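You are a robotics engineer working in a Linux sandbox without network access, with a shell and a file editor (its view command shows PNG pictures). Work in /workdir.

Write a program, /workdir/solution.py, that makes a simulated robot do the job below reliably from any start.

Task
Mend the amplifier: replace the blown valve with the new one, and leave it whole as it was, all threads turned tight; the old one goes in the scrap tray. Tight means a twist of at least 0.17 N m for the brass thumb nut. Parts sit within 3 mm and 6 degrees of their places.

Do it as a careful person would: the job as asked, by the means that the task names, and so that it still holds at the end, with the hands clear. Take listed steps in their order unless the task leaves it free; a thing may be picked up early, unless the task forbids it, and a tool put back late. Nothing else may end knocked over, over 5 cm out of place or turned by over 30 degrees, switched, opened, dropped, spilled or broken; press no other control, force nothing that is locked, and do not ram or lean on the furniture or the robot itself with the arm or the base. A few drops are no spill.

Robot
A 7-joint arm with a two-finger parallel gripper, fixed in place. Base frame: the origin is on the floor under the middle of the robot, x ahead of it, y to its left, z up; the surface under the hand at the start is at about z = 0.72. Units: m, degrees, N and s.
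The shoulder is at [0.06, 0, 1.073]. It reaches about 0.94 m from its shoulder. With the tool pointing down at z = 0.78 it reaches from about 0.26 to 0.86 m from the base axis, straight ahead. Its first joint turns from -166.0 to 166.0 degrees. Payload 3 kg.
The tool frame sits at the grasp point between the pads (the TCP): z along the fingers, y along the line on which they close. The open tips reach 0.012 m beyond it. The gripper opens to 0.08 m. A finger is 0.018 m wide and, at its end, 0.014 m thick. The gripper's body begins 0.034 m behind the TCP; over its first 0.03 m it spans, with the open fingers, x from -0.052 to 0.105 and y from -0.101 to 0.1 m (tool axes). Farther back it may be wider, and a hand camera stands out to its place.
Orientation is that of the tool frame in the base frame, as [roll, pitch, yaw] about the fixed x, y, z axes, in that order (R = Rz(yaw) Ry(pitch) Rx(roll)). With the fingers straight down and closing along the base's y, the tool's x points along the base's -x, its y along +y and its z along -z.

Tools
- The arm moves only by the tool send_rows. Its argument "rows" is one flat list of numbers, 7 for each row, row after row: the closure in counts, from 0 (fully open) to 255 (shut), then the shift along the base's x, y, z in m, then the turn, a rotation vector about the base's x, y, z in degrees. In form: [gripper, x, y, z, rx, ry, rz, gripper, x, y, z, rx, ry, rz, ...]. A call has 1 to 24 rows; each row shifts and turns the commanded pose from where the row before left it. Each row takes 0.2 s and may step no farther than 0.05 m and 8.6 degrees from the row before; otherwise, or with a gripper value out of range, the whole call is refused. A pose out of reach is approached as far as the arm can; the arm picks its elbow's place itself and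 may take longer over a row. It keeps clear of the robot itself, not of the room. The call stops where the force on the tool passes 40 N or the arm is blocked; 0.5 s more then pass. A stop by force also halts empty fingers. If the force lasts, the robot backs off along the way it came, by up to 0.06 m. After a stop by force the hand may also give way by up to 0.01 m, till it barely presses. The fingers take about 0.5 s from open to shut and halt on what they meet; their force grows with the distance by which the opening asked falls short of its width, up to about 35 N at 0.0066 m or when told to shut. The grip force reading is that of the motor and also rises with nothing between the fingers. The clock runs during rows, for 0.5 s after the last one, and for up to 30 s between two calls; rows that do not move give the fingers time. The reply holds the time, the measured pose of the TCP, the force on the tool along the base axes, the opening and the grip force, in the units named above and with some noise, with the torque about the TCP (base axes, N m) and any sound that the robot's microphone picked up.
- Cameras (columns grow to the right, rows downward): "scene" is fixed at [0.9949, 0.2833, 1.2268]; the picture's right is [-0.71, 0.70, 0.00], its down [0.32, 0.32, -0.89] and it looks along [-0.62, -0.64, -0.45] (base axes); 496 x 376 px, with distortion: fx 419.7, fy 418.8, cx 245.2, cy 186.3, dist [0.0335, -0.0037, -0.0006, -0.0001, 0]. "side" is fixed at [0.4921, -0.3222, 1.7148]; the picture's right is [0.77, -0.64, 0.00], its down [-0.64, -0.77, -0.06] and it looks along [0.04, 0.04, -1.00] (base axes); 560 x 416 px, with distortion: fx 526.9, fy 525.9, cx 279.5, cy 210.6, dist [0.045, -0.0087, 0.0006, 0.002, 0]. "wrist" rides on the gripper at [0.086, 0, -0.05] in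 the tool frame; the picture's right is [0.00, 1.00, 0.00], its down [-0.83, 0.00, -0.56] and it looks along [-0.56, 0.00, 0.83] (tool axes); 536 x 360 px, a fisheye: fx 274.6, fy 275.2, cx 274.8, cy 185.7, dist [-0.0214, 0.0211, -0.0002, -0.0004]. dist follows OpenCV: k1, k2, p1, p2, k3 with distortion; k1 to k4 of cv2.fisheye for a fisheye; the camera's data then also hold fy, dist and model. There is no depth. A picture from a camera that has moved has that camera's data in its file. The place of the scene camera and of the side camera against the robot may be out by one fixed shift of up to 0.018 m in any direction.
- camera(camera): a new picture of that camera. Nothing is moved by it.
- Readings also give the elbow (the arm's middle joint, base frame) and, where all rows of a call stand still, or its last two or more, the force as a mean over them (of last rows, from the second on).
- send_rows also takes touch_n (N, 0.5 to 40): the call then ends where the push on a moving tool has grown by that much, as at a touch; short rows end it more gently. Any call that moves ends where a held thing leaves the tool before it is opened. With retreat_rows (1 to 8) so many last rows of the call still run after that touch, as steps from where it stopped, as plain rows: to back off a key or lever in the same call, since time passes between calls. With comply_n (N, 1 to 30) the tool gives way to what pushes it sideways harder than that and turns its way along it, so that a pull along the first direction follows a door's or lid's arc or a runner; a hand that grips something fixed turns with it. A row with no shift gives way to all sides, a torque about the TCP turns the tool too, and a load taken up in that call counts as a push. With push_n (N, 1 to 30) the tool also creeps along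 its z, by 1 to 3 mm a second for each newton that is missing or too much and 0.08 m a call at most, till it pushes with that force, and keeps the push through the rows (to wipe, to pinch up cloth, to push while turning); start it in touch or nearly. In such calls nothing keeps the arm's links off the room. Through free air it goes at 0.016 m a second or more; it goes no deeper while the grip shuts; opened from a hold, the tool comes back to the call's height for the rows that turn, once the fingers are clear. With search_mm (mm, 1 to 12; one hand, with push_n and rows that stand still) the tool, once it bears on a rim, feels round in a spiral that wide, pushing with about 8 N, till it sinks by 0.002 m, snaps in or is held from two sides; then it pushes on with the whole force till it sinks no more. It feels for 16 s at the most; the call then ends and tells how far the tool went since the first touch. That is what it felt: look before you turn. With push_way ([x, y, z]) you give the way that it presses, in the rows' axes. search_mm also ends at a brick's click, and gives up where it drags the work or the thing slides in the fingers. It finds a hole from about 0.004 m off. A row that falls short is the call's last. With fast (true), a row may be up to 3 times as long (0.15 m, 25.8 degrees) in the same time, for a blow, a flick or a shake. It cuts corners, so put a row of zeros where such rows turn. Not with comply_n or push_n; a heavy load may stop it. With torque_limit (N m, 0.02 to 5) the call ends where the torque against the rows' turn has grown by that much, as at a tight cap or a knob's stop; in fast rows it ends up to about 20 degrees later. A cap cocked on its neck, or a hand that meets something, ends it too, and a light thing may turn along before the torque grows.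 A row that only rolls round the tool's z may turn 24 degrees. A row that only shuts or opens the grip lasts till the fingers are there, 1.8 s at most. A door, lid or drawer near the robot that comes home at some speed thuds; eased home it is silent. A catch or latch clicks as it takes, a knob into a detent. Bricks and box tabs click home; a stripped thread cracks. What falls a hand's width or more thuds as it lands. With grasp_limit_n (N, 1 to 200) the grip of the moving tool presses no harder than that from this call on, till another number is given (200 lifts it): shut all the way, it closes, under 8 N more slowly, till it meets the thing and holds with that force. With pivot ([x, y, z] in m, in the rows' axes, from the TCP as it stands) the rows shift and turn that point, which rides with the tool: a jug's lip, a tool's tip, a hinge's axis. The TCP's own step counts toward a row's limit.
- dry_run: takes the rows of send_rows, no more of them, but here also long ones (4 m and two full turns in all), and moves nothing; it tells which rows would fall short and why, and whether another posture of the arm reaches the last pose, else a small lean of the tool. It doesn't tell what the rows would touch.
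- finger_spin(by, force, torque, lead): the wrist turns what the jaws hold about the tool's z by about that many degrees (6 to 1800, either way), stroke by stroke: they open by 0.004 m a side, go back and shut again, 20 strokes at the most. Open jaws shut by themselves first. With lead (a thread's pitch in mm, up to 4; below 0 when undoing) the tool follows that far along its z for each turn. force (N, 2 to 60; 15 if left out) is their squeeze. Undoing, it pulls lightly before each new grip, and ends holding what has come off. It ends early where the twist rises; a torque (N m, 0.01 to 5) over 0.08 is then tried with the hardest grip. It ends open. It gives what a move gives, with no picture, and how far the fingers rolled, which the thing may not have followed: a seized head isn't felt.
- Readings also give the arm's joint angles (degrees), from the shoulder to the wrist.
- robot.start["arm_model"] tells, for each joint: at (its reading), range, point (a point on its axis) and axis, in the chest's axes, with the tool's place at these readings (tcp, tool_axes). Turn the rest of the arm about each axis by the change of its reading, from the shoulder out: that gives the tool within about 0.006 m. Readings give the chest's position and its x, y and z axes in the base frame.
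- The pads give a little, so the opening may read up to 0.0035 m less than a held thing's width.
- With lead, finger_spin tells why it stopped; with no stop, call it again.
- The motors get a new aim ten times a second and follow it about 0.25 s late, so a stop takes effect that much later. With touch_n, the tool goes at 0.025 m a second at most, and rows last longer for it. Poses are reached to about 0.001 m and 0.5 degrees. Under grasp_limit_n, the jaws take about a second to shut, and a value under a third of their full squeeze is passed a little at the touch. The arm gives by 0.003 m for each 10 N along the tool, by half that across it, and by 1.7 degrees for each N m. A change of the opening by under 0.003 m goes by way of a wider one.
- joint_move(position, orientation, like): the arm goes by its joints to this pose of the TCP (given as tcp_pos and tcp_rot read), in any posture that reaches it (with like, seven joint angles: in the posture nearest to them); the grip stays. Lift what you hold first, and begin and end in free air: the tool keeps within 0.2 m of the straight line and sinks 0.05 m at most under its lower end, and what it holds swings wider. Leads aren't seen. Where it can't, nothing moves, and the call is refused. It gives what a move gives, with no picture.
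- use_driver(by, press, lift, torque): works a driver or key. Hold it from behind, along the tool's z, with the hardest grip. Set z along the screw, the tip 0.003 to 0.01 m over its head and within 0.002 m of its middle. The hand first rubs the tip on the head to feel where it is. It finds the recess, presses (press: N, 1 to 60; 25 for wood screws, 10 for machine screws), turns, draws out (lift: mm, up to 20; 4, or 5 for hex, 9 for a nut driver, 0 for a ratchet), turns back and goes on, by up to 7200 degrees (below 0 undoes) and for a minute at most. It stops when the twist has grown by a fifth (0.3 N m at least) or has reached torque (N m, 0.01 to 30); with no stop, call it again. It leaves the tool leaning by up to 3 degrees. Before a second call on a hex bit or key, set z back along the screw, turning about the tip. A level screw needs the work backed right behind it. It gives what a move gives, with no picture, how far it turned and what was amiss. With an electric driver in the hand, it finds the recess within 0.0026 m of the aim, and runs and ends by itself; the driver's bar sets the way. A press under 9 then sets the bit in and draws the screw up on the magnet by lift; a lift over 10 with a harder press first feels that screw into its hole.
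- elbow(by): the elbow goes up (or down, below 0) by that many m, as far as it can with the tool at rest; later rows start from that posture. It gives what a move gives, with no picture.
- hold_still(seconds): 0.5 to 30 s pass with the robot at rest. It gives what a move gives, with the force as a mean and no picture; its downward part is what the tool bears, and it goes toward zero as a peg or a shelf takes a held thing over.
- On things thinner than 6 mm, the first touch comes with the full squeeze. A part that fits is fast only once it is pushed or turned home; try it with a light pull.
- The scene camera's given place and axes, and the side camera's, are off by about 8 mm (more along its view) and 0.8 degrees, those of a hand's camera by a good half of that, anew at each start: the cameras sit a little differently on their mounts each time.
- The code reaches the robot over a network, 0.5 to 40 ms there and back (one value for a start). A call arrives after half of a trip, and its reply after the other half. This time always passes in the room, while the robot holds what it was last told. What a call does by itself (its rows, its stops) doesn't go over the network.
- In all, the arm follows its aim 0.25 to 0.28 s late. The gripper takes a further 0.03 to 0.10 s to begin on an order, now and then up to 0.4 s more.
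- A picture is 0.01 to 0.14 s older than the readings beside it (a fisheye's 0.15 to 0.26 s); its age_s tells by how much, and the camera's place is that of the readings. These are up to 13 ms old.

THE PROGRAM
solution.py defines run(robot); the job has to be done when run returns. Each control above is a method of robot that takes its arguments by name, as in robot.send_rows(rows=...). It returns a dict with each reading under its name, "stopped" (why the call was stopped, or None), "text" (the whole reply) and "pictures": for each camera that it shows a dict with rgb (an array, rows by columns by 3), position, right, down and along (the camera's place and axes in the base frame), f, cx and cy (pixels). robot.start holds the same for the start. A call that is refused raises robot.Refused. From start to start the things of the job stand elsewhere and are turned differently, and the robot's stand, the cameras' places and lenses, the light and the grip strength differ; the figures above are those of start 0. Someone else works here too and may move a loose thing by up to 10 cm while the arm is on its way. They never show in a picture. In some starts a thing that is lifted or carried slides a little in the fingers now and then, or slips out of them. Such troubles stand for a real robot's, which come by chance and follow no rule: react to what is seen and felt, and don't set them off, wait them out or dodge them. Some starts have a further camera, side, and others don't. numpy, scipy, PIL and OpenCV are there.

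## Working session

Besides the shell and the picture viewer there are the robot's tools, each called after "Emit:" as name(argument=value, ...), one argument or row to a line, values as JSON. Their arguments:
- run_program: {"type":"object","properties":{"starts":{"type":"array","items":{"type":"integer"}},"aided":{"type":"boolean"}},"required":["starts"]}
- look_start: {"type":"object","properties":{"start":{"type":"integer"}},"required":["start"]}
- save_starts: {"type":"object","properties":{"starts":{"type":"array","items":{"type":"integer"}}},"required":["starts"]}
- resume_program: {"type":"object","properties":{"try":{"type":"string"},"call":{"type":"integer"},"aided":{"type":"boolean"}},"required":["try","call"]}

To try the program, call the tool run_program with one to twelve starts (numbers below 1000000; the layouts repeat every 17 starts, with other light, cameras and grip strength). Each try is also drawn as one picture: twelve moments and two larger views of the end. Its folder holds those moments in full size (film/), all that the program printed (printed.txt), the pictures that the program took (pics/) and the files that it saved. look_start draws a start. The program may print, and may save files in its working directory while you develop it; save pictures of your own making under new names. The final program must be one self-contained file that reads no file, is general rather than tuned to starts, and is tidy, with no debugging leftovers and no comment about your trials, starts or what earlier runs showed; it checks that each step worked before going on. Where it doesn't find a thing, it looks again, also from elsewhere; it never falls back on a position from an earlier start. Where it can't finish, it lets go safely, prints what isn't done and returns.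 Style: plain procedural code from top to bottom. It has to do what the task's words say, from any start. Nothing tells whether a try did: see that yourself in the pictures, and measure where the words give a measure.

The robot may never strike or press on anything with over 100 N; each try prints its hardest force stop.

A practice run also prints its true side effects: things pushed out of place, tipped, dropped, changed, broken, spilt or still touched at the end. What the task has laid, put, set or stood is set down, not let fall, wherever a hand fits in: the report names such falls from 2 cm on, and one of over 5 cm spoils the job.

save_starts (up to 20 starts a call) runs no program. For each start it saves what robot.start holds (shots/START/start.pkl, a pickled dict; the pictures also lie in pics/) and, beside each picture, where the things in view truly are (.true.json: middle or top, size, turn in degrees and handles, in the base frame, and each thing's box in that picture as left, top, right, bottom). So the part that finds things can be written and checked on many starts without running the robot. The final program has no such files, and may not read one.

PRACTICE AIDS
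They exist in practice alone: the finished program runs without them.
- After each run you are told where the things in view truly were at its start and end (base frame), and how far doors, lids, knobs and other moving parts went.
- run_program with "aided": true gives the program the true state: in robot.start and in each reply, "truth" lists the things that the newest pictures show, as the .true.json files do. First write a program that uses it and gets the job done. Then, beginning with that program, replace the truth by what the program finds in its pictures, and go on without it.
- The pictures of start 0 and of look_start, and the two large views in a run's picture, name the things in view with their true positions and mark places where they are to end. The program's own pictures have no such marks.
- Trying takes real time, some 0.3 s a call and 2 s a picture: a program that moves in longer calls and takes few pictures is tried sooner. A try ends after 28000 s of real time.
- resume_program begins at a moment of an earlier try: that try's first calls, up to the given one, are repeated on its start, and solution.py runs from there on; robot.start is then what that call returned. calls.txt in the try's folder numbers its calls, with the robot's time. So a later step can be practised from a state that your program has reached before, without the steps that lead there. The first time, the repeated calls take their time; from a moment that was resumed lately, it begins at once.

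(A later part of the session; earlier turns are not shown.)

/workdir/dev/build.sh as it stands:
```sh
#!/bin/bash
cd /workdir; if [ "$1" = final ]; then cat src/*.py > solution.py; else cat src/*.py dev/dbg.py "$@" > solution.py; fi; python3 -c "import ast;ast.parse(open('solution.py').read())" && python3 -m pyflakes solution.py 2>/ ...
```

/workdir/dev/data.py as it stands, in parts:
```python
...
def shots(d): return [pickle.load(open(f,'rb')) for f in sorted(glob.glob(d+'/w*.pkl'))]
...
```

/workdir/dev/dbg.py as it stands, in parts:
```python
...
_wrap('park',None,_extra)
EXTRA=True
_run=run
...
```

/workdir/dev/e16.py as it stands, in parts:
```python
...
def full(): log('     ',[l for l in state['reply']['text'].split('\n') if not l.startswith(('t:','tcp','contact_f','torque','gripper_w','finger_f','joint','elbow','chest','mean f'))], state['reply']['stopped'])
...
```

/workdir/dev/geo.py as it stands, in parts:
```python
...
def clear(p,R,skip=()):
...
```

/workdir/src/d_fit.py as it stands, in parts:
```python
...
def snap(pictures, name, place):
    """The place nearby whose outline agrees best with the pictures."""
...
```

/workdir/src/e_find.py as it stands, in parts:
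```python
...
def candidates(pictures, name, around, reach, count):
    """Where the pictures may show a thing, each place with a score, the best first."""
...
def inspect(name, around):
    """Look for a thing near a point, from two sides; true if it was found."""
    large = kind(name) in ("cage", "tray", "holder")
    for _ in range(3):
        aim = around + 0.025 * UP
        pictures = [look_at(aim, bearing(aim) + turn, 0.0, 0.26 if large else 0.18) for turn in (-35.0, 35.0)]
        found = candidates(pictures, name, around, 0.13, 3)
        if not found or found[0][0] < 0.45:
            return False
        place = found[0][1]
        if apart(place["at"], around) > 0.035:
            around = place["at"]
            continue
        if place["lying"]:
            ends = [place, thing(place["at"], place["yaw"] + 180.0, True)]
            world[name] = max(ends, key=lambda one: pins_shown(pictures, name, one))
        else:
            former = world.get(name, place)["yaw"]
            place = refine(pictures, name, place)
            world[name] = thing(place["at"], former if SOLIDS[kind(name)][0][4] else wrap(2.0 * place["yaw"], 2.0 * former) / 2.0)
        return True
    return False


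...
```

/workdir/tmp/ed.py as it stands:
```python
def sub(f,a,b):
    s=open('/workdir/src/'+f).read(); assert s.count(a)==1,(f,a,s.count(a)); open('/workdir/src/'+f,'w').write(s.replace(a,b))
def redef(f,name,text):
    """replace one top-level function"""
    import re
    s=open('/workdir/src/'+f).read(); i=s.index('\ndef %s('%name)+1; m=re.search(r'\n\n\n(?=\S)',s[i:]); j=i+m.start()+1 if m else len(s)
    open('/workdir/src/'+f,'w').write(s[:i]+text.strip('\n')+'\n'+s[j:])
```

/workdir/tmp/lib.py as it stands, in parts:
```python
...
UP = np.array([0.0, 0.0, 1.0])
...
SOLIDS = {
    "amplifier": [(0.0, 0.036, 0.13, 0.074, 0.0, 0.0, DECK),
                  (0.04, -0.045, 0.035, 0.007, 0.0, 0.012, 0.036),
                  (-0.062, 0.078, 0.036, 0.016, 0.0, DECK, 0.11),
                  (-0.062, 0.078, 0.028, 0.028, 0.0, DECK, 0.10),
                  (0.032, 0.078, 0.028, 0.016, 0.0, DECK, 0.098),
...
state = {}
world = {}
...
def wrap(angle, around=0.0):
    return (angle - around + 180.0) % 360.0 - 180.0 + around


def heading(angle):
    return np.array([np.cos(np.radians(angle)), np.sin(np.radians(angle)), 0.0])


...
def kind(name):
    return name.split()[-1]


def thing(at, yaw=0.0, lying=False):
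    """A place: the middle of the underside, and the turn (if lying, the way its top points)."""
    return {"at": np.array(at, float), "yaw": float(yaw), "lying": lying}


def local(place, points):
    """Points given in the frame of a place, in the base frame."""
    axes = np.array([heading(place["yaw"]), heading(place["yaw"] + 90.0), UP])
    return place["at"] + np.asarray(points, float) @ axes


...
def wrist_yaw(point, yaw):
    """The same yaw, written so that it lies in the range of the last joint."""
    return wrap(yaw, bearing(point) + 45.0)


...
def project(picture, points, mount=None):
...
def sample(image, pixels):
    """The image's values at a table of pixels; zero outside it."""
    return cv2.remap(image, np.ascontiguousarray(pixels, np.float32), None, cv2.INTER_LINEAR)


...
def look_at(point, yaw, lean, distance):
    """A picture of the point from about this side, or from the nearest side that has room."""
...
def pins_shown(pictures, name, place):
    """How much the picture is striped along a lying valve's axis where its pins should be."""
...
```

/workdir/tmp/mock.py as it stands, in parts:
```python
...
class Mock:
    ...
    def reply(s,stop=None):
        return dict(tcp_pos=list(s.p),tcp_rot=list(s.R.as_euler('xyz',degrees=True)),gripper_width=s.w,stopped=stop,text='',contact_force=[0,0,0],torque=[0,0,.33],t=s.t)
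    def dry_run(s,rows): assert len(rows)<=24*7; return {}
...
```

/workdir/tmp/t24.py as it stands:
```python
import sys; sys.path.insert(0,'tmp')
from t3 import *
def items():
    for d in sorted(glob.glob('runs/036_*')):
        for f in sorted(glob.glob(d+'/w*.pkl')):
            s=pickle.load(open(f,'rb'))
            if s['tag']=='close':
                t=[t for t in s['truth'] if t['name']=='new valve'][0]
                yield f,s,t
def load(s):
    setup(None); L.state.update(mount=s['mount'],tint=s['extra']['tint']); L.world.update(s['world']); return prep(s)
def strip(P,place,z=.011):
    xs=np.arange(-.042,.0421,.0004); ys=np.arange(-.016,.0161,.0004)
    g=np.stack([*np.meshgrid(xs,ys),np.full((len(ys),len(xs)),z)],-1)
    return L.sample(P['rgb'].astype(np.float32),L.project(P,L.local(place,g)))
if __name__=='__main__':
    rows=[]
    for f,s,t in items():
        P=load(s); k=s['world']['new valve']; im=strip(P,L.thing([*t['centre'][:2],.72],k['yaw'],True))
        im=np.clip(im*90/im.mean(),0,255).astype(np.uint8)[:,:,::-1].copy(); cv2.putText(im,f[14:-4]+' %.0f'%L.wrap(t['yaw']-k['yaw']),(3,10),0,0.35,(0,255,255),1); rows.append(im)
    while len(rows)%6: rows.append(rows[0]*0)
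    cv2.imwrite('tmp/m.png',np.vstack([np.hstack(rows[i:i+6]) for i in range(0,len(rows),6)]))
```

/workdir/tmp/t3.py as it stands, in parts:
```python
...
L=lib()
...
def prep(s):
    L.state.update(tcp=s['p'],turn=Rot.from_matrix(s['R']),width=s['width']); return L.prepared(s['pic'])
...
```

```bash
cd /workdir; python3 - <<'E'
import sys; sys.path.insert(0,'tmp')
from ed import *
redef('d_fit.py','pins_shown','''
def valve_ends(pictures, name, place):
    """A lying valve's middle and the way its top points: its pins are stripes along it, its discs stripes across."""
    along, across = np.meshgrid(np.arange(-100, 101) * 0.0005, np.arange(-14, 15) * 0.0005)
    strip = local(place, np.stack([along, across, np.full(along.shape, SOLIDS[kind(name)][0][4])], axis=-1))
    stripes, busy = 0.0, 0.0
    for picture in pictures:
        lengthwise, crosswise = (np.mean(slope ** 2, axis=0) for slope in np.gradient(sample(picture["steps"]["any"].mean(axis=2), project(picture, strip))))
        total = lengthwise + crosswise + 0.5 * np.mean(lengthwise + crosswise)
        stripes, busy = stripes + (lengthwise - crosswise) / total, busy + (lengthwise + crosswise) / total
    choices = []
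    for way in (1.0, -1.0):
        for middle in np.arange(-0.014, 0.0141, 0.001):
            mm = 1000.0 * way * (along[0] - middle)
            pattern = np.interp(mm, (-30, -27, -16, -12.5, -10, 4, 7, 14, 17), (0.0, 1.0, 1.0, -1.0, 0.0, 0.0, -1.0, -0.8, 0.0))
            extent = np.interp(np.abs(mm), (6, 12, 27, 31, 35, 36), (-1.0, 1.0, 1.0, -1.0, -1.0, 0.0))
            choices.append((stripes @ pattern + 0.5 * busy @ extent, way, middle))
    _, way, middle = max(choices)
    return thing(place["at"] + middle * heading(place["yaw"]), place["yaw"] + 90.0 * (1.0 - way), True)
''')
E
cat > tmp/t26.py <<'E'
import sys; sys.path.insert(0,'tmp')
from t24 import *
rng=np.random.default_rng(0); R={0:[],1:[],2:[]}
for f,s,t in items():
    n=int(f[-7:-4]); k=s['world']['new valve']; S=[pickle.load(open(f[:-7]+'%03d.pkl'%i,'rb')) for i in range(n-3,n)]; S=[x for x in S if x['tag'].endswith('inspect:new valve')][-2:]
    load(s); far=[prep(x) for x in S]; P=prep(s); c=np.array([*t['centre'][:2],.72]); yaw=L.wrap(2*(t['yaw']+90),2*k['yaw'])/2
    for rep in range(3):
        st=L.thing(c+rng.uniform(-.009,.009)*L.heading(yaw)+rng.uniform(-.004,.004)*L.heading(yaw+90),yaw+rng.uniform(-7,7)+180*rng.integers(2),True)
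        for m,pics in enumerate(([P],far,far+[P])):
            p=st
            for it in range(2): p=L.valve_ends(pics,'new valve',L.snap(pics if m<2 else [P],'new valve',p)[1])
            e=(p['at']-c)*1000; R[m].append((abs(L.wrap(p['yaw']-yaw))>90,e@L.heading(yaw),e@L.heading(yaw+90),L.wrap(2*(p['yaw']-yaw))/2))
for m in R:
    r=np.array(R[m]); print(m,'wrong',int(r[:,0].sum()),'of',len(r),'mean',r[:,1:].mean(0).round(1),'sd',r[:,1:].std(0).round(1),'max',np.abs(r[:,1:]).max(0).round(1))
E
python3 tmp/t26.py
```

```text
0 wrong 0 of 108 mean [-0.3 -0.  -0.1] sd [0.9 1.9 3.2] max [ 2.5 16.9 16.2]
1 wrong 0 of 108 mean [-0.2 -0.3  0.5] sd [1.  1.2 3.6] max [ 1.9  4.4 19.1]
2 wrong 1 of 108 mean [-0.2  0.  -0. ] sd [0.7 1.9 2.9] max [ 2.7 16.6 16.2]
```

```bash
cd /workdir; python3 - <<'E'
import sys; sys.path.insert(0,'tmp')
from ed import *
sub('e_find.py','''            ends = [place, thing(place["at"], place["yaw"] + 180.0, True)]
            world[name] = max(ends, key=lambda one: pins_shown(pictures, name, one))''','''            world[name] = valve_ends(pictures, name, place) if kind(name) == "valve" else place''')
E
cat > tmp/t27.py <<'E'
import sys; sys.path.insert(0,'tmp')
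from t24 import *
R=[]
for d in sorted(glob.glob('runs/03[456]_*')):
    S=shots(d)
    for i in range(len(S)-1):
        a,b=S[i:i+2]
        if not all(x['tag'].endswith('inspect:new valve') for x in (a,b)): continue
        t=[t for t in b['truth'] if t['name']=='new valve']
        if not t or t[0].get('tilt',0)<60 or (i and S[i-1]['tag']==a['tag'] and not (i>1 and S[i-2]['tag']==a['tag'])): continue
        t=t[0]; load(a); P=[prep(a),prep(b)]; c=np.array([*t['centre'][:2],.72])
        v,p=L.candidates(P,'new valve',c,.13,3)[0]; q=L.valve_ends(P,'new valve',p); yaw=L.wrap(2*(t['yaw']+90),2*q['yaw'])/2; e=(q['at']-c)*1000
        print(d[5:8],num(d),i,'%.2f %s top %4.0f al %.1f ac %.1f yaw %.1f'%(v,p['lying'],L.wrap(q['yaw']),e@L.heading(yaw),e@L.heading(yaw+90),q['yaw']-yaw),'known %.0f'%L.wrap(a['world']['new valve']['yaw']-q['yaw']) if a['world'].get('new valve',{}).get('lying') else '')
E
python3 tmp/t27.py
```

```text
Traceback (most recent call last):
  File "/workdir/tmp/t27.py", line 11, in <module>
    t=t[0]; load(a); P=[prep(a),prep(b)]; c=np.array([*t['centre'][:2],.72])
            ~~~~^^^
  File "/workdir/tmp/t24.py", line 11, in load
    setup(None); L.state.update(mount=s['mount'],tint=s['extra']['tint']); L.world.update(s['world']); return prep(s)
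                                                                                                              ~~~~^^^
  File "/workdir/tmp/t3.py", line 9, in prep
    L.state.update(tcp=s['p'],turn=Rot.from_matrix(s['R']),width=s['width']); return L.prepared(s['pic'])
                                                                                     ~~~~~~~~~~^^^^^^^^^^
  File "/workdir/tmp/lib.py", line 419, in prepared
    picture.update(colour_layers(colour), axes=left @ right)
                   ~~~~~~~~~~~~~^^^^^^^^
  File "/workdir/tmp/lib.py", line 399, in colour_layers
    return {"red": red, "yellow": yellow, "wood": wood, "table": table * ramp(logs[..., 1] - state["tint"][2], -0.55, -0.35),
                                                                                             ~~~~~~~~~~~~~^^^
IndexError: tuple index out of range
```

```bash
cd /workdir; sed -i "s/tint=s\['extra'\]\['tint'\]); L.world.update/tint=(list(s['extra']['tint'])+[4.7])[:3],fitted=set(s['extra']['fitted'])); L.world.update/" tmp/t24.py; python3 tmp/t27.py
```

```text
034 32 7 0.63 True top  -51 al -2.1 ac 0.8 yaw -5.0 known -174
034 32 32 0.62 True top  -48 al 3.4 ac -0.5 yaw 3.0 known 178
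034 32 35 0.65 True top  -57 al -2.2 ac 0.2 yaw -1.0 known -179
034 32 38 0.63 True top  126 al 0.2 ac -6.9 yaw 4.0 known -4
034 32 43 0.69 True top  126 al -1.0 ac -1.6 yaw 4.0 known -174
035 49 7 0.67 True top  -45 al -1.2 ac -0.0 yaw 1.0 known -180
035 49 13 0.62 True top  129 al -2.1 ac -1.9 yaw -1.0 known 1
035 58 7 0.66 True top   96 al -1.0 ac 0.3 yaw 2.0 known -6
036 34 13 0.66 True top  -99 al 1.2 ac 1.1 yaw 2.0 known -2
036 34 21 0.69 True top  -99 al 0.1 ac 1.0 yaw 3.0 known -3
036 34 29 0.68 True top  -99 al 0.1 ac 1.0 yaw 3.0 known -3
036 34 34 0.73 True top -120 al 0.0 ac 0.0 yaw 2.0 known -2
036 36 13 0.70 True top  126 al -0.6 ac -0.9 yaw -2.0 known 2
036 36 21 0.72 True top  111 al 0.0 ac 0.0 yaw 3.0 known -3
036 38 15 0.70 True top  105 al -1.9 ac 0.8 yaw -1.0 known 1
036 38 20 0.75 True top  120 al -1.0 ac 0.1 yaw -4.0 known 3
036 40 13 0.62 True top  -75 al -1.0 ac -1.7 yaw 7.0 known -8
036 40 21 0.75 True top  135 al -1.2 ac -1.6 yaw 3.0 known -2
036 40 29 0.65 True top  -87 al 0.0 ac 0.2 yaw 0.0 known -0
036 42 13 0.63 True top   60 al -0.0 ac -0.0 yaw -3.0 known 3
036 42 21 0.66 True top   54 al 1.0 ac -0.1 yaw -4.0 known 4
036 42 29 0.65 True top   51 al 1.0 ac 0.0 yaw 1.0 known -1
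036 45 13 0.80 True top  117 al -1.7 ac 0.2 yaw 1.0 known -1
036 45 21 0.85 True top  114 al -1.0 ac 0.0 yaw -2.0 known 2
036 45 29 0.69 True top   99 al -1.7 ac -2.5 yaw -1.0 known 2
036 46 13 0.66 True top  -39 al 0.8 ac -0.4 yaw 2.0 known -2
036 46 21 0.77 True top  -60 al 1.0 ac 0.0 yaw 1.0 known -1
036 46 29 0.81 True top  -60 al 0.0 ac 0.0 yaw 1.0 known -1
```

```bash
cd /workdir; cat > tmp/t28.py <<'E'
import sys; sys.path.insert(0,'tmp')
from t24 import *
import builtins
def mx(c,*a,**k):
    if isinstance(c,list) and c and isinstance(c[0],tuple) and len(c[0])==3:
        b=sorted((builtins.max(x[0] for x in c if x[1]==w) for w in (1,-1))); M.append((b[1],b[0]))
    return builtins.max(c,*a,**k)
L.max=mx; M=[]
S=shots('runs/034_start32'); ims=[]
for i in (7,32,35,38,43):
    load(S[i]); P=[prep(S[i]),prep(S[i+1])]; t=[t for t in S[i+1]['truth'] if t['name']=='new valve'][0]; c=np.array([*t['centre'][:2],.72])
    v,p=L.candidates(P,'new valve',c,.13,3)[0]; q=L.valve_ends(P,'new valve',p); print(i,np.round(M[-1]),q['yaw'],(p['at']-c).round(4))
    ims.append(np.hstack([np.clip(x*90/x.mean(),0,255).astype(np.uint8)[:,:,::-1] for x in (strip(k,q) for k in P)]))
cv2.imwrite('tmp/m.png',np.vstack(ims)); M.clear()
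for f,s,t in items():
    P=load(s); k=s['world']['new valve']; L.valve_ends([P],'new valve',L.thing([*t['centre'][:2],.72],k['yaw']+3,True))
print('close margins',np.sort([a-b for a,b in M]).round()[:8],np.median([a for a,b in M]))
E
python3 tmp/t28.py
```

```text
7 [58. 32.] 309.0 [-0.0009  0.0021  0.    ]
32 [50. 41.] 312.0 [ 0.0004 -0.0015  0.    ]
35 [53. 41.] 303.0 [-0.0011  0.0019  0.    ]
38 [42. 40.] 126.0 [0.0069 0.0022 0.    ]
43 [58. 48.] 126.0 [0.0013 0.0008 0.    ]
close margins [ 5.  8. 11. 12. 13. 15. 15. 16.] 42.34737029503364
```

View /workdir/tmp/m.png

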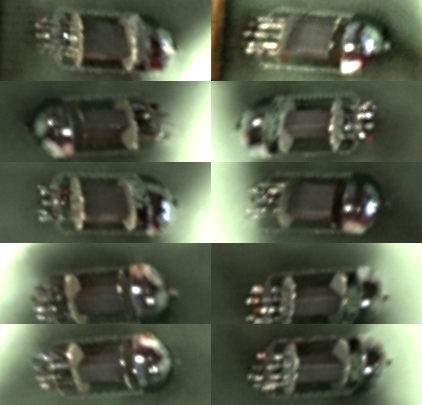

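```bash
cd /workdir; python3 - <<'E'
import sys; sys.path.insert(0,'tmp')
from ed import *
sub('e_find.py','''        if place["lying"]:
            world[name] = valve_ends(pictures, name, place) if kind(name) == "valve" else place''','''        if place["lying"]:
            world[name] = place
            if kind(name) == "valve":
                sides = sorted((place["yaw"] - 90.0, place["yaw"] + 90.0), key=lambda yaw: abs(wrist_yaw(aim, yaw) - state["yaw"]))
                close = [look_at(place["at"] + 0.011 * UP, yaw, 0.0, 0.125) for yaw in sides]
                world[name] = valve_ends(close, name, snap(pictures + close, name, place)[1])''')
E
sed -i "s/stopped=stop,text=''/stopped=stop,text='heard: snap'/" tmp/mock.py; time python3 tmp/mock.py 2>&1 | cut -c1-100 | tail -20; sed -i "s/^EXTRA=True/EXTRA=True/" dev/dbg.py; dev/build.sh
```

```text
The amplifier is mended.
41 t472 cpu 7 lef(0.03,-0.13 r0.51) rig(0.10,-0.17 r0.46) cag(0.21,-0.20 r0.45) shi(-0.06,-0.11 r0.5
The amplifier is mended.
42 t446 cpu 7 lef(0.07,-0.13 r0.45) rig(0.21,-0.02 r0.51) cag(0.31,-0.01 r0.52) shi(0.18,-0.10 r0.43
The amplifier is mended.
43 t447 cpu 8 lef(0.08,-0.14 r0.47) rig(0.14,-0.19 r0.46) cag(0.29,-0.18 r0.56) shi(-0.21,0.01 r0.58
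The amplifier is mended.
44 t445 cpu 7 lef(0.01,-0.13 r0.46) rig(-0.08,-0.14 r0.49) cag(0.21,-0.10 r0.46) shi(-0.15,-0.20 r0.
The amplifier is mended.
28 t499 cpu 8 lef(0.21,0.04 r0.47) rig(0.21,0.12 r0.54) cag(0.30,0.23 r0.60) shi(-0.02,-0.40 r0.52) 
The amplifier is mended.
46 t470 cpu 7 lef(-0.05,-0.11 r0.52) rig(-0.03,-0.19 r0.50) cag(-0.02,-0.33 r0.48) shi(-0.20,-0.00 r
The amplifier is mended.
47 t464 cpu 5 lef(-0.00,-0.17 r0.58) rig(0.09,-0.17 r0.57) cag(-0.02,-0.27 r0.48) shi(0.18,-0.21 r0.
The amplifier is mended.
48 t454 cpu 7 lef(-0.00,-0.13 r0.53) rig(-0.10,-0.12 r0.49) cag(0.04,-0.23 r0.46) shi(-0.20,-0.12 r0
The amplifier is mended.
32 t531 cpu 6 lef(0.18,-0.12 r0.57) rig(0.16,-0.22 r0.49) cag(0.28,-0.08 r0.59) shi(0.02,-0.35 r0.46
The amplifier is mended.
33 t476 cpu 7 lef(-0.04,-0.12 r0.49) rig(0.06,-0.14 r0.55) cag(-0.26,-0.02 r0.46) shi(-0.22,0.09 r0.
real	2m1.546s
user	2m1.357s
sys	0m0.085s
```

Emit:
run_program(
  starts=[22,28,16,32],
  aided=true,
)

```text
start 22: the program ran to its end; ended at 819 s after 547 calls; force stops 0; side effects: none; picture: runs/037_start22/film.png
truly, at the start (base frame, m): practice amplifier middle [0.134, -0.497, 0.775], turned -115.0 degrees; valve cage middle [0.107, -0.484, 0.812], turned -115.0 degrees; tall output valve middle [0.105, -0.488, 0.807], turned -115.0 degrees; tall output valve middle [0.088, -0.524, 0.807], turned -115.0 degrees; new valve middle [0.339, -0.613, 0.748], turned -21.0 degrees; valve shield middle [0.126, -0.444, 0.799], turned -115.0 degrees; brass thumb nut middle [0.152, -0.388, 0.777], turned -115.0 degrees; brass thumb nut middle [0.062, -0.58, 0.777], turned -115.0 degrees; blown valve middle [0.126, -0.444, 0.797], turned -115.0 degrees; scrap tray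 top [0.293, -0.715, 0.724], turned -59.0 degrees; spare valve holder middle [0.424, -0.342, 0.733], turned -128.0 degrees
truly, at the end (base frame, m): practice amplifier middle [0.134, -0.496, 0.775], turned -115.0 degrees; valve cage middle [0.106, -0.484, 0.812], turned -116.0 degrees; tall output valve middle [0.105, -0.487, 0.807], turned -115.0 degrees; tall output valve middle [0.088, -0.523, 0.807], turned -115.0 degrees; new valve middle [0.125, -0.444, 0.797], turned 115.0 degrees; valve shield middle [0.125, -0.443, 0.799], turned -115.0 degrees; brass thumb nut middle [0.152, -0.387, 0.777], turned -77.0 degrees; brass thumb nut middle [0.061, -0.579, 0.777], turned -172.0 degrees; blown valve middle [0.294, -0.716, 0.752], turned -72.0 degrees; scrap tray top [0.293, -0.715, 0.724], turned -59.0 degrees; boom microphone middle [0.254, -0.849, 1.007], turned 45.0 degrees
Trouble: the fingers met something beside the new valve.
The amplifier is mended.

start 28: the program ran to its end; ended at 1253 s after 864 calls; force stops 2, the hardest at 40 N; side effects: none; picture: runs/037_start28/film.png
truly, at the start (base frame, m): practice amplifier middle [0.546, 0.374, 0.775], turned -105.0 degrees; valve cage middle [0.517, 0.382, 0.812], turned -105.0 degrees; tall output valve middle [0.516, 0.378, 0.807], turned -105.0 degrees; tall output valve middle [0.505, 0.339, 0.807], turned -105.0 degrees; new valve middle [0.375, 0.462, 0.748], turned -67.0 degrees; valve shield middle [0.528, 0.424, 0.799], turned -105.0 degrees; brass thumb nut middle [0.545, 0.484, 0.777], turned -105.0 degrees; brass thumb nut middle [0.489, 0.28, 0.777], turned -105.0 degrees; scrap tray top [0.823, 0.276, 0.724], turned -104.0 degrees
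truly, at the end (base frame, m): practice amplifier middle [0.545, 0.374, 0.775], turned -105.0 degrees; valve cage middle [0.668, 0.031, 0.764], turned 165.0 degrees; tall output valve middle [0.515, 0.378, 0.807], turned -105.0 degrees; tall output valve middle [0.505, 0.339, 0.807], turned -105.0 degrees; new valve middle [0.527, 0.423, 0.798], turned 15.0 degrees; valve shield middle [0.307, 0.392, 0.751], turned -102.0 degrees; brass thumb nut middle [0.506, 0.169, 0.727], turned -172.0 degrees; brass thumb nut middle [0.587, 0.15, 0.727], turned -40.0 degrees; scrap tray top [0.823, 0.276, 0.724], turned -104.0 degrees; spare valve holder middle [0.467, 0.581, 0.733], turned -61.0 degrees
Trouble: the hand was stopped at the right nut.
Trouble: the hand was stopped on its way.
Trouble: the amplifier is not where it was.
Trouble: the shield caught on its way down.
Trouble: the shield caught on its way down.
Trouble: the shield did not go onto its seat.
Trouble: the shield is not where it was.
Trouble: the shield caught on its way down.
Not done: put on the shield, put on the cage, do up the left nut, do up the right nut.

start 16: the program ran to its end; ended at 333 s after 511 calls; force stops 0; side effects: none; picture: runs/037_start16/film.png
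truly, at the start (base frame, m): practice amplifier middle [0.614, 0.291, 0.775], turned -23.0 degrees; valve cage middle [0.602, 0.264, 0.812], turned -23.0 degrees; tall output valve middle [0.606, 0.262, 0.807], turned -23.0 degrees; tall output valve middle [0.643, 0.246, 0.807], turned -23.0 degrees; new valve middle [0.676, 0.485, 0.748], turned -35.0 degrees; valve shield middle [0.562, 0.281, 0.799], turned -23.0 degrees; brass thumb nut middle [0.505, 0.306, 0.777], turned -23.0 degrees; brass thumb nut middle [0.7, 0.222, 0.777], turned -23.0 degrees; blown valve middle [0.562, 0.281, 0.797], turned -23.0 degrees; scrap tray top [0.861, 0.194, 0.724], turned -47.0 degrees
truly, at the end (base frame, m): practice amplifier middle [0.614, 0.291, 0.775], turned -23.0 degrees; valve cage middle [0.354, 0.353, 0.764], turned 112.0 degrees; tall output valve middle [0.606, 0.262, 0.807], turned -23.0 degrees; tall output valve middle [0.643, 0.246, 0.807], turned -23.0 degrees; new valve middle [0.676, 0.485, 0.748], turned -35.0 degrees; valve shield middle [0.562, 0.281, 0.799], turned -23.0 degrees; brass thumb nut middle [0.513, 0.173, 0.727], turned -6.0 degrees; brass thumb nut middle [0.593, 0.114, 0.727], turned 47.0 degrees; blown valve middle [0.562, 0.281, 0.797], turned -23.0 degrees; scrap tray top [0.861, 0.194, 0.724], turned -47.0 degrees; scrap tray middle [0.861, 0.194, 0.734], turned -47.0 degrees; boom microphone middle [0.955, 0.361, 1.007], turned 135.0 degrees; spare valve holder middle [0.526, 0.529, 0.733], turned -17.0 degrees
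Trouble: the hand was stopped on its way.
Trouble: there is no clear way for the hand.
Trouble: there is no clear way for the hand.
Trouble: the hand was stopped on its way.
Trouble: there is no clear way for the hand.
Not done: take off the shield, scrap the blown valve, put in the new valve, put on the shield, put on the cage, do up the left nut, do up the right nut.

start 32: the program ran to its end; ended at 1671 s after 1218 calls; force stops 0; side effects: none; picture: runs/037_start32/film.png
truly, at the start (base frame, m): practice amplifier middle [0.743, 0.371, 0.775], turned -89.0 degrees; valve cage middle [0.713, 0.371, 0.812], turned -89.0 degrees; tall output valve middle [0.713, 0.367, 0.807], turned -89.0 degrees; tall output valve middle [0.713, 0.327, 0.807], turned -89.0 degrees; new valve middle [0.585, 0.434, 0.731], turned -136.0 degrees; valve shield middle [0.712, 0.415, 0.799], turned -89.0 degrees; brass thumb nut middle [0.711, 0.477, 0.777], turned -89.0 degrees; brass thumb nut middle [0.714, 0.265, 0.777], turned -89.0 degrees; scrap tray top [0.89, 0.138, 0.724], turned -43.0 degrees; spare valve holder middle [0.521, 0.491, 0.733], turned -46.0 degrees
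truly, at the end (base frame, m): practice amplifier middle [0.74, 0.372, 0.775], turned -89.0 degrees; valve cage middle [0.71, 0.372, 0.812], turned -89.0 degrees; tall output valve middle [0.71, 0.367, 0.807], turned -89.0 degrees; tall output valve middle [0.71, 0.327, 0.807], turned -89.0 degrees; new valve middle [0.71, 0.415, 0.798], turned -101.0 degrees; valve shield middle [0.709, 0.415, 0.799], turned -92.0 degrees; brass thumb nut middle [0.708, 0.477, 0.777], turned -49.0 degrees; brass thumb nut middle [0.711, 0.265, 0.777], turned -12.0 degrees; blown valve middle [0.87, 0.14, 0.752], turned -6.0 degrees; scrap tray top [0.89, 0.138, 0.724], turned -43.0 degrees; spare valve holder middle [0.521, 0.491, 0.733], turned -46.0 degrees
Trouble: the shield did not go onto its seat.
Trouble: the left nut does not come tight.
Trouble: the left nut does not come tight.
Trouble: the left nut does not come tight.
The amplifier is mended.
```

```bash
cd /workdir; echo 22; grep -B3 -A1 '!!' runs/037_start22/log.txt | cut -c1-230; grep -E "twist|snap|top" runs/037_start22/log.txt | cut -c1-150; echo 16; grep -B2 -A2 '!!' runs/037_start16/log.txt | cut -c1-260 | head -14
```

```text
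22
  amp w033 (0.1070 -0.4841 0.720 y244.8) 0.73 e -0.2 -29.9 y-0.2
== stand_up new valve t392 c230 real 542
  confirm new valve w034 0.39 near 0.39 at 0.0 e -4.3 -22.3 tz 0.748 tilt 0 
!! put_on:new valve/stand_up:new valve/grasp:new valve: the fingers met something beside the new valve t403 c237 [ 0.3375 -0.624   0.7416] y-102 l0 F [0.1, -0.1, 1.2] Tz 0.03 w 0.0441 q6 49 ['row 16: touch']
let_go t403 c237 [ 0.3375 -0.624   0.7416] y-102 l0 F [0.1, -0.1, 1.2] Tz 0.03 w 0.0441 q6 49 ['row 16: touch']
   send t462 c274 [ 0.1256 -0.4439  0.8148] y-145 l0 F [-0.4, 0.2, 0.8] Tz -0.03 w 0.0211 q6 25 ['heard: snap', 'row 20: touch']
  release (0.1255 -0.4443 0.769 y244.9) t462 c274 [0.6 0.6 1.9] y-145 l0 F [-0.4, 0.2, 0.8] Tz -0.03 w 0.0211 q6 25 ['heard: snap', 'row 20: touch']
  top 0.0
   send t517 c308 [ 0.1249 -0.4443  0.8169] y-161 l-0 F [-2.45, 4.64, 6.05] Tz -0.02 w 0.0299 q6 26 ['heard: snap']
  release (0.1259 -0.4445 0.768 y244.9) t517 c308 [-1.   0.3 -0.3] y-161 l-0 F [-2.45, 4.64, 6.05] Tz -0.02 w 0.0299 q6 26 ['heard: snap']
  top -0.3
  top -0.0
  twist True [0.14, 0.08, -0.04, 0.35, 0.31, 0.37]
  twist True [0.21, 0.27, 0.41]
16
  amp w023 (0.6031 0.2633 0.720 y336.7) 0.77 e 1.0 -29.8 y-0.3
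   send t290 c161 [0.5624 0.2805 0.8748] y-68 l0 F [0.5, -1.0, 0.1] Tz -0.02 w 0.0502 q6 43 ['out of reach, approached as far as the arm can: row 1 (row 1: joint 1, 7 at its end (1 is at the shoulder)']
!! take_off:shield/grasp:shield/travel: the hand was stopped on its way t290 c161 [0.5624 0.2805 0.8748] y-68 l0 F [0.5, -1.0, 0.1] Tz -0.02 w 0.0502 q6 43 ['out of reach, approached as far as the arm can: row 1 (row 1: joint 1, 7 at its end (1 is at the shoul
let_go t290 c161 [0.5624 0.2805 0.8748] y-68 l0 F [0.5, -1.0, 0.1] Tz -0.02 w 0.0502 q6 43 ['out of reach, approached as far as the arm can: row 1 (row 1: joint 1, 7 at its end (1 is at the shoulder)']
== take_off shield t290 c162 real 410
  amp w024 (0.6031 0.2635 0.720 y336.6) 0.76 e 0.9 -29.5 y-0.4
!! take_off:shield/grasp:shield/travel: there is no clear way for the hand t295 c164 [0.5925 0.238  0.9756] y67 l10 F [0.0, 0.06, 0.02] Tz -0.01 w 0.0647 q6 78 
let_go t295 c164 [0.5925 0.238  0.9756] y67 l10 F [0.0, 0.06, 0.02] Tz -0.01 w 0.0647 q6 78 
== take_off shield t302 c165 real 484
  amp w025 (0.6032 0.2632 0.720 y336.5) 0.77 e 1.2 -29.8 y-0.5
!! take_off:shield/grasp:shield/travel: there is no clear way for the hand t304 c167 [0.5936 0.2386 0.978 ] y67 l10 F [0.05, 0.17, 0.07] Tz 0.0 w 0.0801 q6 78 
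let_go t304 c167 [0.5936 0.2386 0.978 ] y67 l10 F [0.05, 0.17, 0.07] Tz 0.0 w 0.0801 q6 78 
== take_off shield t311 c168 real 558
  amp w026 (0.6031 0.2631 0.720 y336.5) 0.78 e 1.1 -30.0 y-0.5
```

```bash
cd /workdir; echo 28; grep -B3 -A2 '!!' runs/037_start28/log.txt | cut -c1-250 | head -32
```

```text
28
  confirm amplifier w016 0.57 near 0.58 at 1.5 e 0.8 -31.0 y-0.2 
  grasped t184 c121 [1.  0.6 0.7] y45 l-30 F [0.18, -0.45, 0.36] Tz -0.04 w 0.0234 q6 -26 
   send t215 c136 [0.4899 0.2862 0.787 ] y78 l-30 F [-0.4, -0.4, -0.2] Tz -0.04 w 0.0268 q6 -7 ['row 19: the force on the tool passed its limit at 40 N']
!! take_off_nut:right nut/roll_nut:right nut: the hand was stopped at the right nut t215 c136 [0.4899 0.2862 0.787 ] y78 l-30 F [-0.4, -0.4, -0.2] Tz -0.04 w 0.0268 q6 -7 ['row 19: the force on the tool passed its limit at 40 N']
let_go t215 c136 [0.4899 0.2862 0.787 ] y78 l-30 F [-0.4, -0.4, -0.2] Tz -0.04 w 0.0268 q6 -7 ['row 19: the force on the tool passed its limit at 40 N']
== take_off_nut right nut t217 c138 real 321
--
  grasped t475 c296 [ 0.2 -0.2  0.9] y-0 l0 F [-0.04, -0.04, 0.01] Tz 0.01 w 0.0211 q6 34 
  lifted t478 c298 [0.3741 0.4619 0.8054] y-0 l0 F [0.6, 0.2, 0.4] Tz 0.01 w 0.0211 q6 37 
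   send t481 c300 [0.4125 0.4526 0.8841] y52 l1 F [2.0, 0.3, -0.6] Tz -0.01 w 0.0075 q6 48 ['heard: thud', 'row 13: the held thing left the tool']
!! put_on:new valve/seat:new valve/travel: the hand was stopped on its way t481 c300 [0.4125 0.4526 0.8841] y52 l1 F [2.0, 0.3, -0.6] Tz -0.01 w 0.0075 q6 48 ['heard: thud', 'row 13: the held thing left the tool']
let_go t481 c300 [0.4125 0.4526 0.8841] y52 l1 F [2.0, 0.3, -0.6] Tz -0.01 w 0.0075 q6 48 ['heard: thud', 'row 13: the held thing left the tool']
== find new valve t482 c301 real 657
--
  grasped t629 c381 [-0.1 -0.3  0. ] y-33 l0 F [0.14, -0.13, -0.08] Tz -0.01 w 0.0211 q6 26 
  lifted t632 c383 [0.4039 0.4304 0.8035] y-33 l0 F [-0.6, 0.2, -0.6] Tz 0.02 w 0.0211 q6 30 
  confirm amplifier w052 0.23 near 0.64 at 4.2 e -0.6 -27.3 y-2.4 held e 0.3 -0.4 tz 0.837 tilt 1 foot z 0.809
!! put_on:new valve/seat:new valve/confirm:amplifier: the amplifier is not where it was t642 c386 [0.5325 0.4247 0.853 ] y222 l-0 F [-0.29, 0.04, -0.4] Tz 0.01 w 0.0211 q6 41 
let_go t642 c386 [0.5325 0.4247 0.853 ] y222 l-0 F [-0.29, 0.04, -0.4] Tz 0.01 w 0.0211 q6 41 
  release (0.4071 0.4314 0.720 y222.5) t653 c391 [0.  0.  0.1] y222 l-0 F [0.3, 0.8, 0.5] Tz -0.02 w 0.0211 q6 24 ['row 24: touch']
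--
  grasped t818 c487 [-0.5 -0.   0.1] y210 l0 F [0.06, 0.08, -0.06] Tz 0.03 w 0.0298 q6 24 
  lifted t822 c489 [0.146  0.5308 0.8389] y210 l0 F [0.5, 0.0, 0.5] Tz 0.02 w 0.0298 q6 31 
  confirm amplifier w058 0.47 near 0.65 at 3.4 e -0.1 -26.7 y-2.3 held e -0.5 -0.6 tz 0.868 tilt 0 foot z 0.836
!! put_on:shield/seat:shield: the shield caught on its way down t835 c498 [0.5308 0.4259 0.8665] y208 l0 F [0.1, -0.6, 0.0] Tz -0.02 w 0.0297 q6 42 ['row 13: touch']
let_go t835 c498 [0.5308 0.4259 0.8665] y208 l0 F [0.1, -0.6, 0.0] Tz -0.02 w 0.0297 q6 42 ['row 13: touch']
  release (0.3073 0.3926 0.720 y207.7) t851 c506 [ 0.   0.  -0.1] y208 l-0 F [0.0, 0.2, 0.4] Tz -0.02 w 0.0296 q6 16 ['row 3: touch']
--
  grasped t882 c522 [ 0.  -0.4 -0.1] y208 l0 F [-0.06, -0.2, 0.01] Tz 0.01 w 0.0295 q6 15 
  lifted t885 c524 [0.3066 0.3939 0.8384] y208 l-0 F [0.7, 0.6, 0.5] Tz -0.03 w 0.0295 q6 25 
  confirm amplifier w063 0.47 near 0.66 at 3.4 e 0.2 -26.9 y-2.3 held e -1.0 0.2 tz 0.870 tilt 1 foot z 0.839
!! put_on:shield/seat:shield: the shield caught on its way down t896 c532 [0.5317 0.4234 0.8647] y208 l0 F [-0.6, 0.4, 1.0] Tz 0.01 w 0.0295 q6 42 ['row 14: touch']
```

```bash
cd /workdir; echo 28; awk '/== find new valve t482/{f=1} /t629/{f=0} f' runs/037_start28/log.txt | cut -c1-170 | head -30; grep -E "^  amp" runs/037_start28/log.txt | cut -c1-100; echo 32; awk '/== put_on new valve/{f=1} f' runs/037_start32/log.txt | grep -E "hop|snap|top |twist|!!|nut_room|search" | cut -c1-130 | awk 'NR<=14 || /twist|top|nut_room|!!/' | head -56
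```

```text
28
== find new valve t482 c301 real 657
  cand new valve w035 0.74(0.4395 0.5576 0.728 y126.0 L) 0.68(0.3795 0.4406 0.720 y30.0 L) 0.38(0.3690 0.4301 0.720 y0.0)
  cand new valve w037 0.59(0.3810 0.4410 0.720 y30.0 L) 0.50(0.5098 0.4844 0.720 y87.0 L) 0.28(0.3765 0.4556 0.720 y0.0)
  cand new valve w039 0.72(0.3810 0.4410 0.720 y36.0 L) 0.38(0.3615 0.4335 0.720 y0.0) 0.31(0.4908 0.4305 0.720 y60.0 L)
  inspect new valve True (0.3793 0.4400 0.720 y210.0 L) e 1.3 0.0 tz 0.731 tilt 90
== put_on new valve t509 c318 real 691
  amp w042 (0.5192 0.3827 0.720 y252.6) 0.64 e -0.6 -27.3 y-2.4
== stand_up new valve t512 c320 real 695
  confirm new valve w043 0.33 near 0.33 at 0.0 e 1.3 0.0 tz 0.731 tilt 90 
  grasped t531 c330 [-0.4 -0.2 -0.1] y210 l-0 F [-0.05, -0.06, 0.04] Tz 0.02 w 0.0208 q6 42 
  lifted t534 c332 [0.3692 0.4326 0.777 ] y210 l0 F [0.9, 0.4, -0.2] Tz -0.02 w 0.0208 q6 44 
  release (0.3874 0.4302 0.720 y144.0 L) t549 c339 [ 0.   0.  -0.2] y144 l-0 F [-1.0, -0.5, 0.3] Tz -0.01 w 0.0208 q6 36 ['row 4: touch']
== find new valve t551 c341 real 745
  cand new valve w045 0.63(0.3863 0.4292 0.720 y147.0 L) 0.40(0.3694 0.4257 0.720 y0.0) 0.28(0.5041 0.4939 0.720 y75.0 L)
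  inspect new valve True (0.3871 0.4304 0.720 y147.0 L) e 0.1 0.4 tz 0.731 tilt 90
== stand_up new valve t569 c350 real 766
  confirm new valve w048 0.35 near 0.43 at 1.5 e 0.1 0.4 tz 0.731 tilt 90 
  grasped t585 c359 [ 0.5  0.5 -0.1] y147 l48 F [0.02, -0.17, -0.26] Tz 0.02 w 0.0213 q6 80 
  lifted t588 c361 [0.3763 0.4382 0.7776] y147 l48 F [0.6, -0.3, 0.1] Tz 0.01 w 0.0213 q6 80 
  release (0.4055 0.4319 0.720 y327.0) t604 c366 [0.  0.  0.8] y-33 l-42 F [-0.3, -1.0, 0.6] Tz -0.03 w 0.0213 q6 30 ['row 3: touch']
== find new valve t606 c368 real 813
  cand new valve w050 0.80(0.4040 0.4319 0.720 y0.0) 0.54(0.4041 0.4451 0.720 y81.0 L) 0.27(0.4916 0.5002 0.720 y66.0 L)
  inspect new valve True (0.4044 0.4314 0.720 y327.0) e -0.6 -0.6 tz 0.748 tilt 0
  confirm new valve w051 0.55 near 0.57 at 1.5 e -0.6 -0.6 tz 0.748 tilt 0 
  amp (0.5166 0.3813 0.720 y254.6) e 0.7 -30.3 y-0.4 mount [3.5838 1.3962 7.8209] [ 0.0545 -0.1065 -
  amp w011 (0.5162 0.3813 0.720 y254.6) 0.78 e 0.8 -30.7 y-0.4
  amp w015 (0.5158 0.3814 0.720 y254.8) 0.79 e 0.8 -31.0 y-0.2
  amp w017 (0.5158 0.3813 0.720 y254.9) 0.76 e 0.5 -30.1 y-0.1
  amp w021 (0.5155 0.3815 0.720 y254.5) 0.77 e 0.6 -30.4 y-0.5
  amp w025 (0.5154 0.3815 0.720 y254.6) 0.79 e 0.6 -30.5 y-0.4
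  amp w029 (0.5197 0.3822 0.720 y252.5) 0.65 e -0.3 -26.6 y-2.5
  amp w032 (0.5193 0.3827 0.720 y252.6) 0.64 e -0.6 -27.2 y-2.4
  amp w042 (0.5192 0.3827 0.720 y252.6) 0.64 e -0.6 -27.3 y-2.4
  amp w053 (0.5195 0.3820 0.720 y252.7) 0.66 e -0.0 -26.7 y-2.3
  amp w056 (0.5195 0.3820 0.720 y252.7) 0.66 e -0.1 -26.7 y-2.3
  amp w061 (0.5193 0.3818 0.720 y252.7) 0.66 e 0.2 -26.9 y-2.3
  amp w066 (0.5194 0.3824 0.720 y252.6) 0.65 e -0.4 -26.9 y-2.4
  amp w071 (0.5192 0.3821 0.720 y252.6) 0.66 e 0.0 -27.1 y-2.4
  amp w073 (0.5194 0.3813 0.720 y252.6) 0.66 e 0.6 -26.6 y-2.4
32
   hop False x 0.0 y 1.1 z -2.6 [-2.7, -3.2, 14.3] [-0.06, 0.1, 0.02]
  top 0.2
   hop True x 0.9 y 0.6 z 15.8 [-0.4, -0.2, 1.3] [0.05, 0.0, -0.01]
   hop True x -1.7 y -0.1 z 15.7 [0.8, -0.4, 0.7] [0.01, 0.03, 0.01]
   hop True x 0.9 y 0.9 z 15.7 [-0.9, 0.2, 0.2] [0.05, -0.01, 0.0]
   hop True x -1.6 y 1.0 z 15.6 [-0.1, -0.5, -0.1] [-0.02, 0.03, -0.05]
   hop True x -2.4 y -1.4 z 15.6 [0.2, 0.4, 0.5] [-0.01, 0.0, -0.01]
   hop True x 0.9 y 2.1 z 15.7 [0.1, 0.3, 0.6] [0.03, -0.02, 0.02]
   hop True x 0.0 y -1.2 z 15.7 [0.3, 0.5, 0.3] [-0.02, 0.0, 0.0]
   hop True x -2.5 y 1.6 z 15.7 [-0.2, 0.2, 1.4] [0.02, -0.01, -0.02]
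   hop True x -1.9 y -0.7 z 15.7 [0.1, -0.2, 1.3] [0.0, -0.02, 0.01]
   hop True x 2.1 y 0.7 z 16.0 [0.2, -0.7, 0.9] [0.02, -0.02, 0.01]
   hop True x 1.9 y -1.9 z 15.9 [0.5, -0.3, 0.4] [0.01, -0.01, -0.02]
   hop True x -2.9 y -0.1 z 15.6 [0.4, 0.0, 0.5] [0.04, -0.03, 0.03]
!! put_on:shield/seat:shield: the shield did not go onto its seat t758 c510 [0.7134 0.4129 0.8325] y-44 l0 F [-2.5, 0.0, 0.5] Tz 0
  top -0.3
  top -0.0
  nut_room [ 52. 151. 141. 166.]
  twist False [0.07, 0.14, 0.1, 0.31, 0.26]
  twist False [0.27, 0.08, 0.07, 0.0, 0.2]
  twist False [0.2, 0.12, -0.07, 0.08, 0.29]
  twist False [0.21, 0.16, 0.03, -0.16, 0.36]
  twist False [0.33, 0.22, 0.02, -0.08, 0.27]
  twist False [0.11, 0.13, 0.03, -0.15, 0.21]
  twist False [0.15, 0.26, 0.06, 0.03, 0.2]
  twist False [0.36, 0.2, 0.1, -0.01, -0.01]
!! put_on_nut:left nut: the left nut does not come tight t1142 c778 [0.7093 0.4768 0.7865] y151 l52 F [-0.6, -0.4, 0.1] Tz -0.02 w
  nut_room [ 52. 151. 141. 166.]
  twist False [0.27, 0.22, 0.11, 0.02, -0.15]
  twist False [0.28, 0.17, 0.28, -0.23, 0.16]
  twist False [0.22, 0.21, 0.26, 0.0, -0.19]
  twist False [0.25, 0.31, 0.29, 0.02, 0.08]
  twist False [0.36, 0.29, 0.22, 0.1, -0.12]
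  twist False [0.29, 0.3, 0.26, 0.06, -0.02]
  twist False [0.23, 0.03, 0.15, 0.09, -0.12]
  twist False [0.34, 0.23, 0.29, 0.02, 0.04]
!! put_on_nut:left nut: the left nut does not come tight t1324 c924 [0.7095 0.4765 0.787 ] y151 l52 F [0.4, 0.0, -0.3] Tz 0.02 w 0
  nut_room [ 52. 151. 141. 166.]
  twist False [0.24, 0.3, 0.25, -0.08, -0.05]
  twist False [0.35, 0.35, 0.04, 0.02, 0.05]
  twist False [0.34, 0.11, 0.19, 0.08, 0.11]
  twist False [0.32, 0.35, 0.17, 0.23, -0.08]
  twist False [0.38, 0.27, 0.21, 0.28, -0.1]
  twist False [0.3, 0.23, 0.23, 0.19, 0.08]
  twist False [0.29, 0.33, 0.17, 0.22, -0.02]
  twist False [0.4, 0.2, 0.08, 0.21, 0.05]
!! put_on_nut:left nut: the left nut does not come tight t1497 c1065 [0.708  0.4779 0.7865] y151 l52 F [0.5, 0.6, 0.4] Tz 0.02 w 0
  nut_room [ 52. 151. 141. 166.]
  twist True [0.4, 0.4, 0.27]
  nut_room [-30.  62.  47.  83.]
  twist True [0.01, 0.17, 0.32, 0.31, 0.3]
```

```bash
cd /workdir; grep -h "passed its limit" runs/03[347]_*/log.txt | grep '!!' | cut -c1-150 | awk '{print $2,$3,$(NF-20),$0}' | cut -c1-10 >/dev/null; grep "passed its limit" runs/03[347]_*/log.txt | grep '!!' | sed -E 's/log.txt:!! ([a-z_]*):([a-z]* nut).* (t[0-9]+) .*\] (y[-0-9]+ l[-0-9]+) .*(row [0-9]+).*/\1 \2 \3 \4 \5/' | cut -c1-90; tail -3 runs/037_start16/calls.txt | cut -c1-200; awk '/== put_on new valve/{f=1} /== put_on cage/{f=0} f' runs/037_start32/log.txt | grep -vE "hop True|cand|inspect" | tail -24 | cut -c1-200
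```

```text
runs/033_start0/take_off_nut left nut t43 y-46 l-20 row 11
runs/033_start16/take_off_nut left nut t42 y-2 l-25 row 12
runs/033_start16/take_off_nut left nut t109 y-6 l-30 row 7
runs/033_start32/take_off_nut left nut t50 y140 l48 row 6
runs/034_start22/take_off_nut left nut t83 y-117 l-22 row 15
runs/034_start22/take_off_nut left nut t118 y-117 l-22 row 7
runs/034_start22/take_off_nut left nut t153 y-117 l-22 row 11
runs/034_start22/take_off_nut left nut t189 y-116 l-22 row 7
runs/034_start22/take_off_nut left nut t223 y-116 l-22 row 7
runs/034_start28/take_off_nut right nut t188 y78 l-30 row 11
runs/034_start28/take_off_nut right nut t219 y78 l-30 row 23
runs/037_start28/take_off_nut right nut t215 y78 l-30 row 19
509 331.9 s dry_run
510 332.0 s dry_run
511 332.9 s send_rows
  lifted t544 c304 [0.5619 0.2832 0.8044] y132 l0 F [-0.2, 0.2, 0.0] Tz -0.01 w 0.0212 q6 30 
  confirm amplifier w042 0.53 near 0.70 at 1.5 e -0.7 -31.1 y0.2 held e 0.7 -1.1 tz 0.837 tilt 0 foot z 0.809
   hop False x 0.0 y 1.1 z -2.6 [-2.7, -3.2, 14.3] [-0.06, 0.1, 0.02]
  release (0.7100 0.4151 0.769 y271.2) t571 c318 [ 1.   0.5 -2.6] y-59 l0 F [-2.7, -3.2, 14.3] Tz 0.02 w 0.0213 q6 63 
  top 0.2
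== put_on shield t582 c325 real 776
  amp w043 (0.7110 0.3712 0.720 y271.0) 0.76 e -0.7 -31.0 y0.0
  confirm shield w044 0.29 near 0.59 at 1.5 e -1.2 1.1 tz 0.751 tilt 0 
  grasped t598 c336 [ 0.3 -0.1 -0.2] y-44 l-0 F [0.44, 0.04, -0.19] Tz -0.04 w 0.0298 q6 21 
  lifted t601 c338 [0.441  0.262  0.8385] y-44 l-0 F [-0.7, 0.0, 0.2] Tz 0.0 w 0.0298 q6 27 
  confirm amplifier w045 0.67 near 0.69 at 1.5 e -0.7 -31.0 y0.0 held e -0.6 0.8 tz 0.871 tilt 0 foot z 0.840
!! put_on:shield/seat:shield: the shield did not go onto its seat t758 c510 [0.7134 0.4129 0.8325] y-44 l0 F [-2.5, 0.0, 0.5] Tz 0.0 w 0.0297 q6 63 ['row 7: touch']
let_go t758 c510 [0.7134 0.4129 0.8325] y-44 l0 F [-2.5, 0.0, 0.5] Tz 0.0 w 0.0297 q6 63 ['row 7: touch']
  release (0.5025 0.3013 0.720 y-44.2) t777 c518 [ 0.   0.  -0.1] y-44 l0 F [-0.1, 0.3, -0.4] Tz 0.0 w 0.0297 q6 27 ['row 4: touch']
  (extra look) (0.5025 0.3013 0.720 y-44.2)
== put_on shield t784 c524 real 1096
  amp w048 (0.7111 0.3708 0.720 y271.2) 0.75 e -0.5 -30.9 y0.2
  confirm shield w049 0.32 near 0.62 at 2.1 e -0.5 0.3 tz 0.751 tilt 0 
  grasped t799 c535 [-0.3  0.4  0.2] y-44 l-0 F [-0.07, -0.05, -0.14] Tz -0.02 w 0.0299 q6 26 
  lifted t803 c537 [0.5015 0.3017 0.8392] y-44 l-0 F [0.6, -0.1, -0.1] Tz 0.03 w 0.0299 q6 32 
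  confirm amplifier w050 0.68 near 0.71 at 1.5 e -0.5 -30.9 y0.2 held e -0.5 0.7 tz 0.870 tilt 0 foot z 0.839
   send t826 c552 [0.71   0.4154 0.8174] y-44 l-0 F [0.4, 0.3, -1.3] Tz 0.02 w 0.0299 q6 61 ['heard: snap', 'row 18: touch']
  release (0.7102 0.4148 0.768 y271.2) t826 c552 [0.1 0.4 0.2] y-44 l-0 F [0.4, 0.3, -1.3] Tz 0.02 w 0.0299 q6 61 ['heard: snap', 'row 18: touch']
  top -0.3
```

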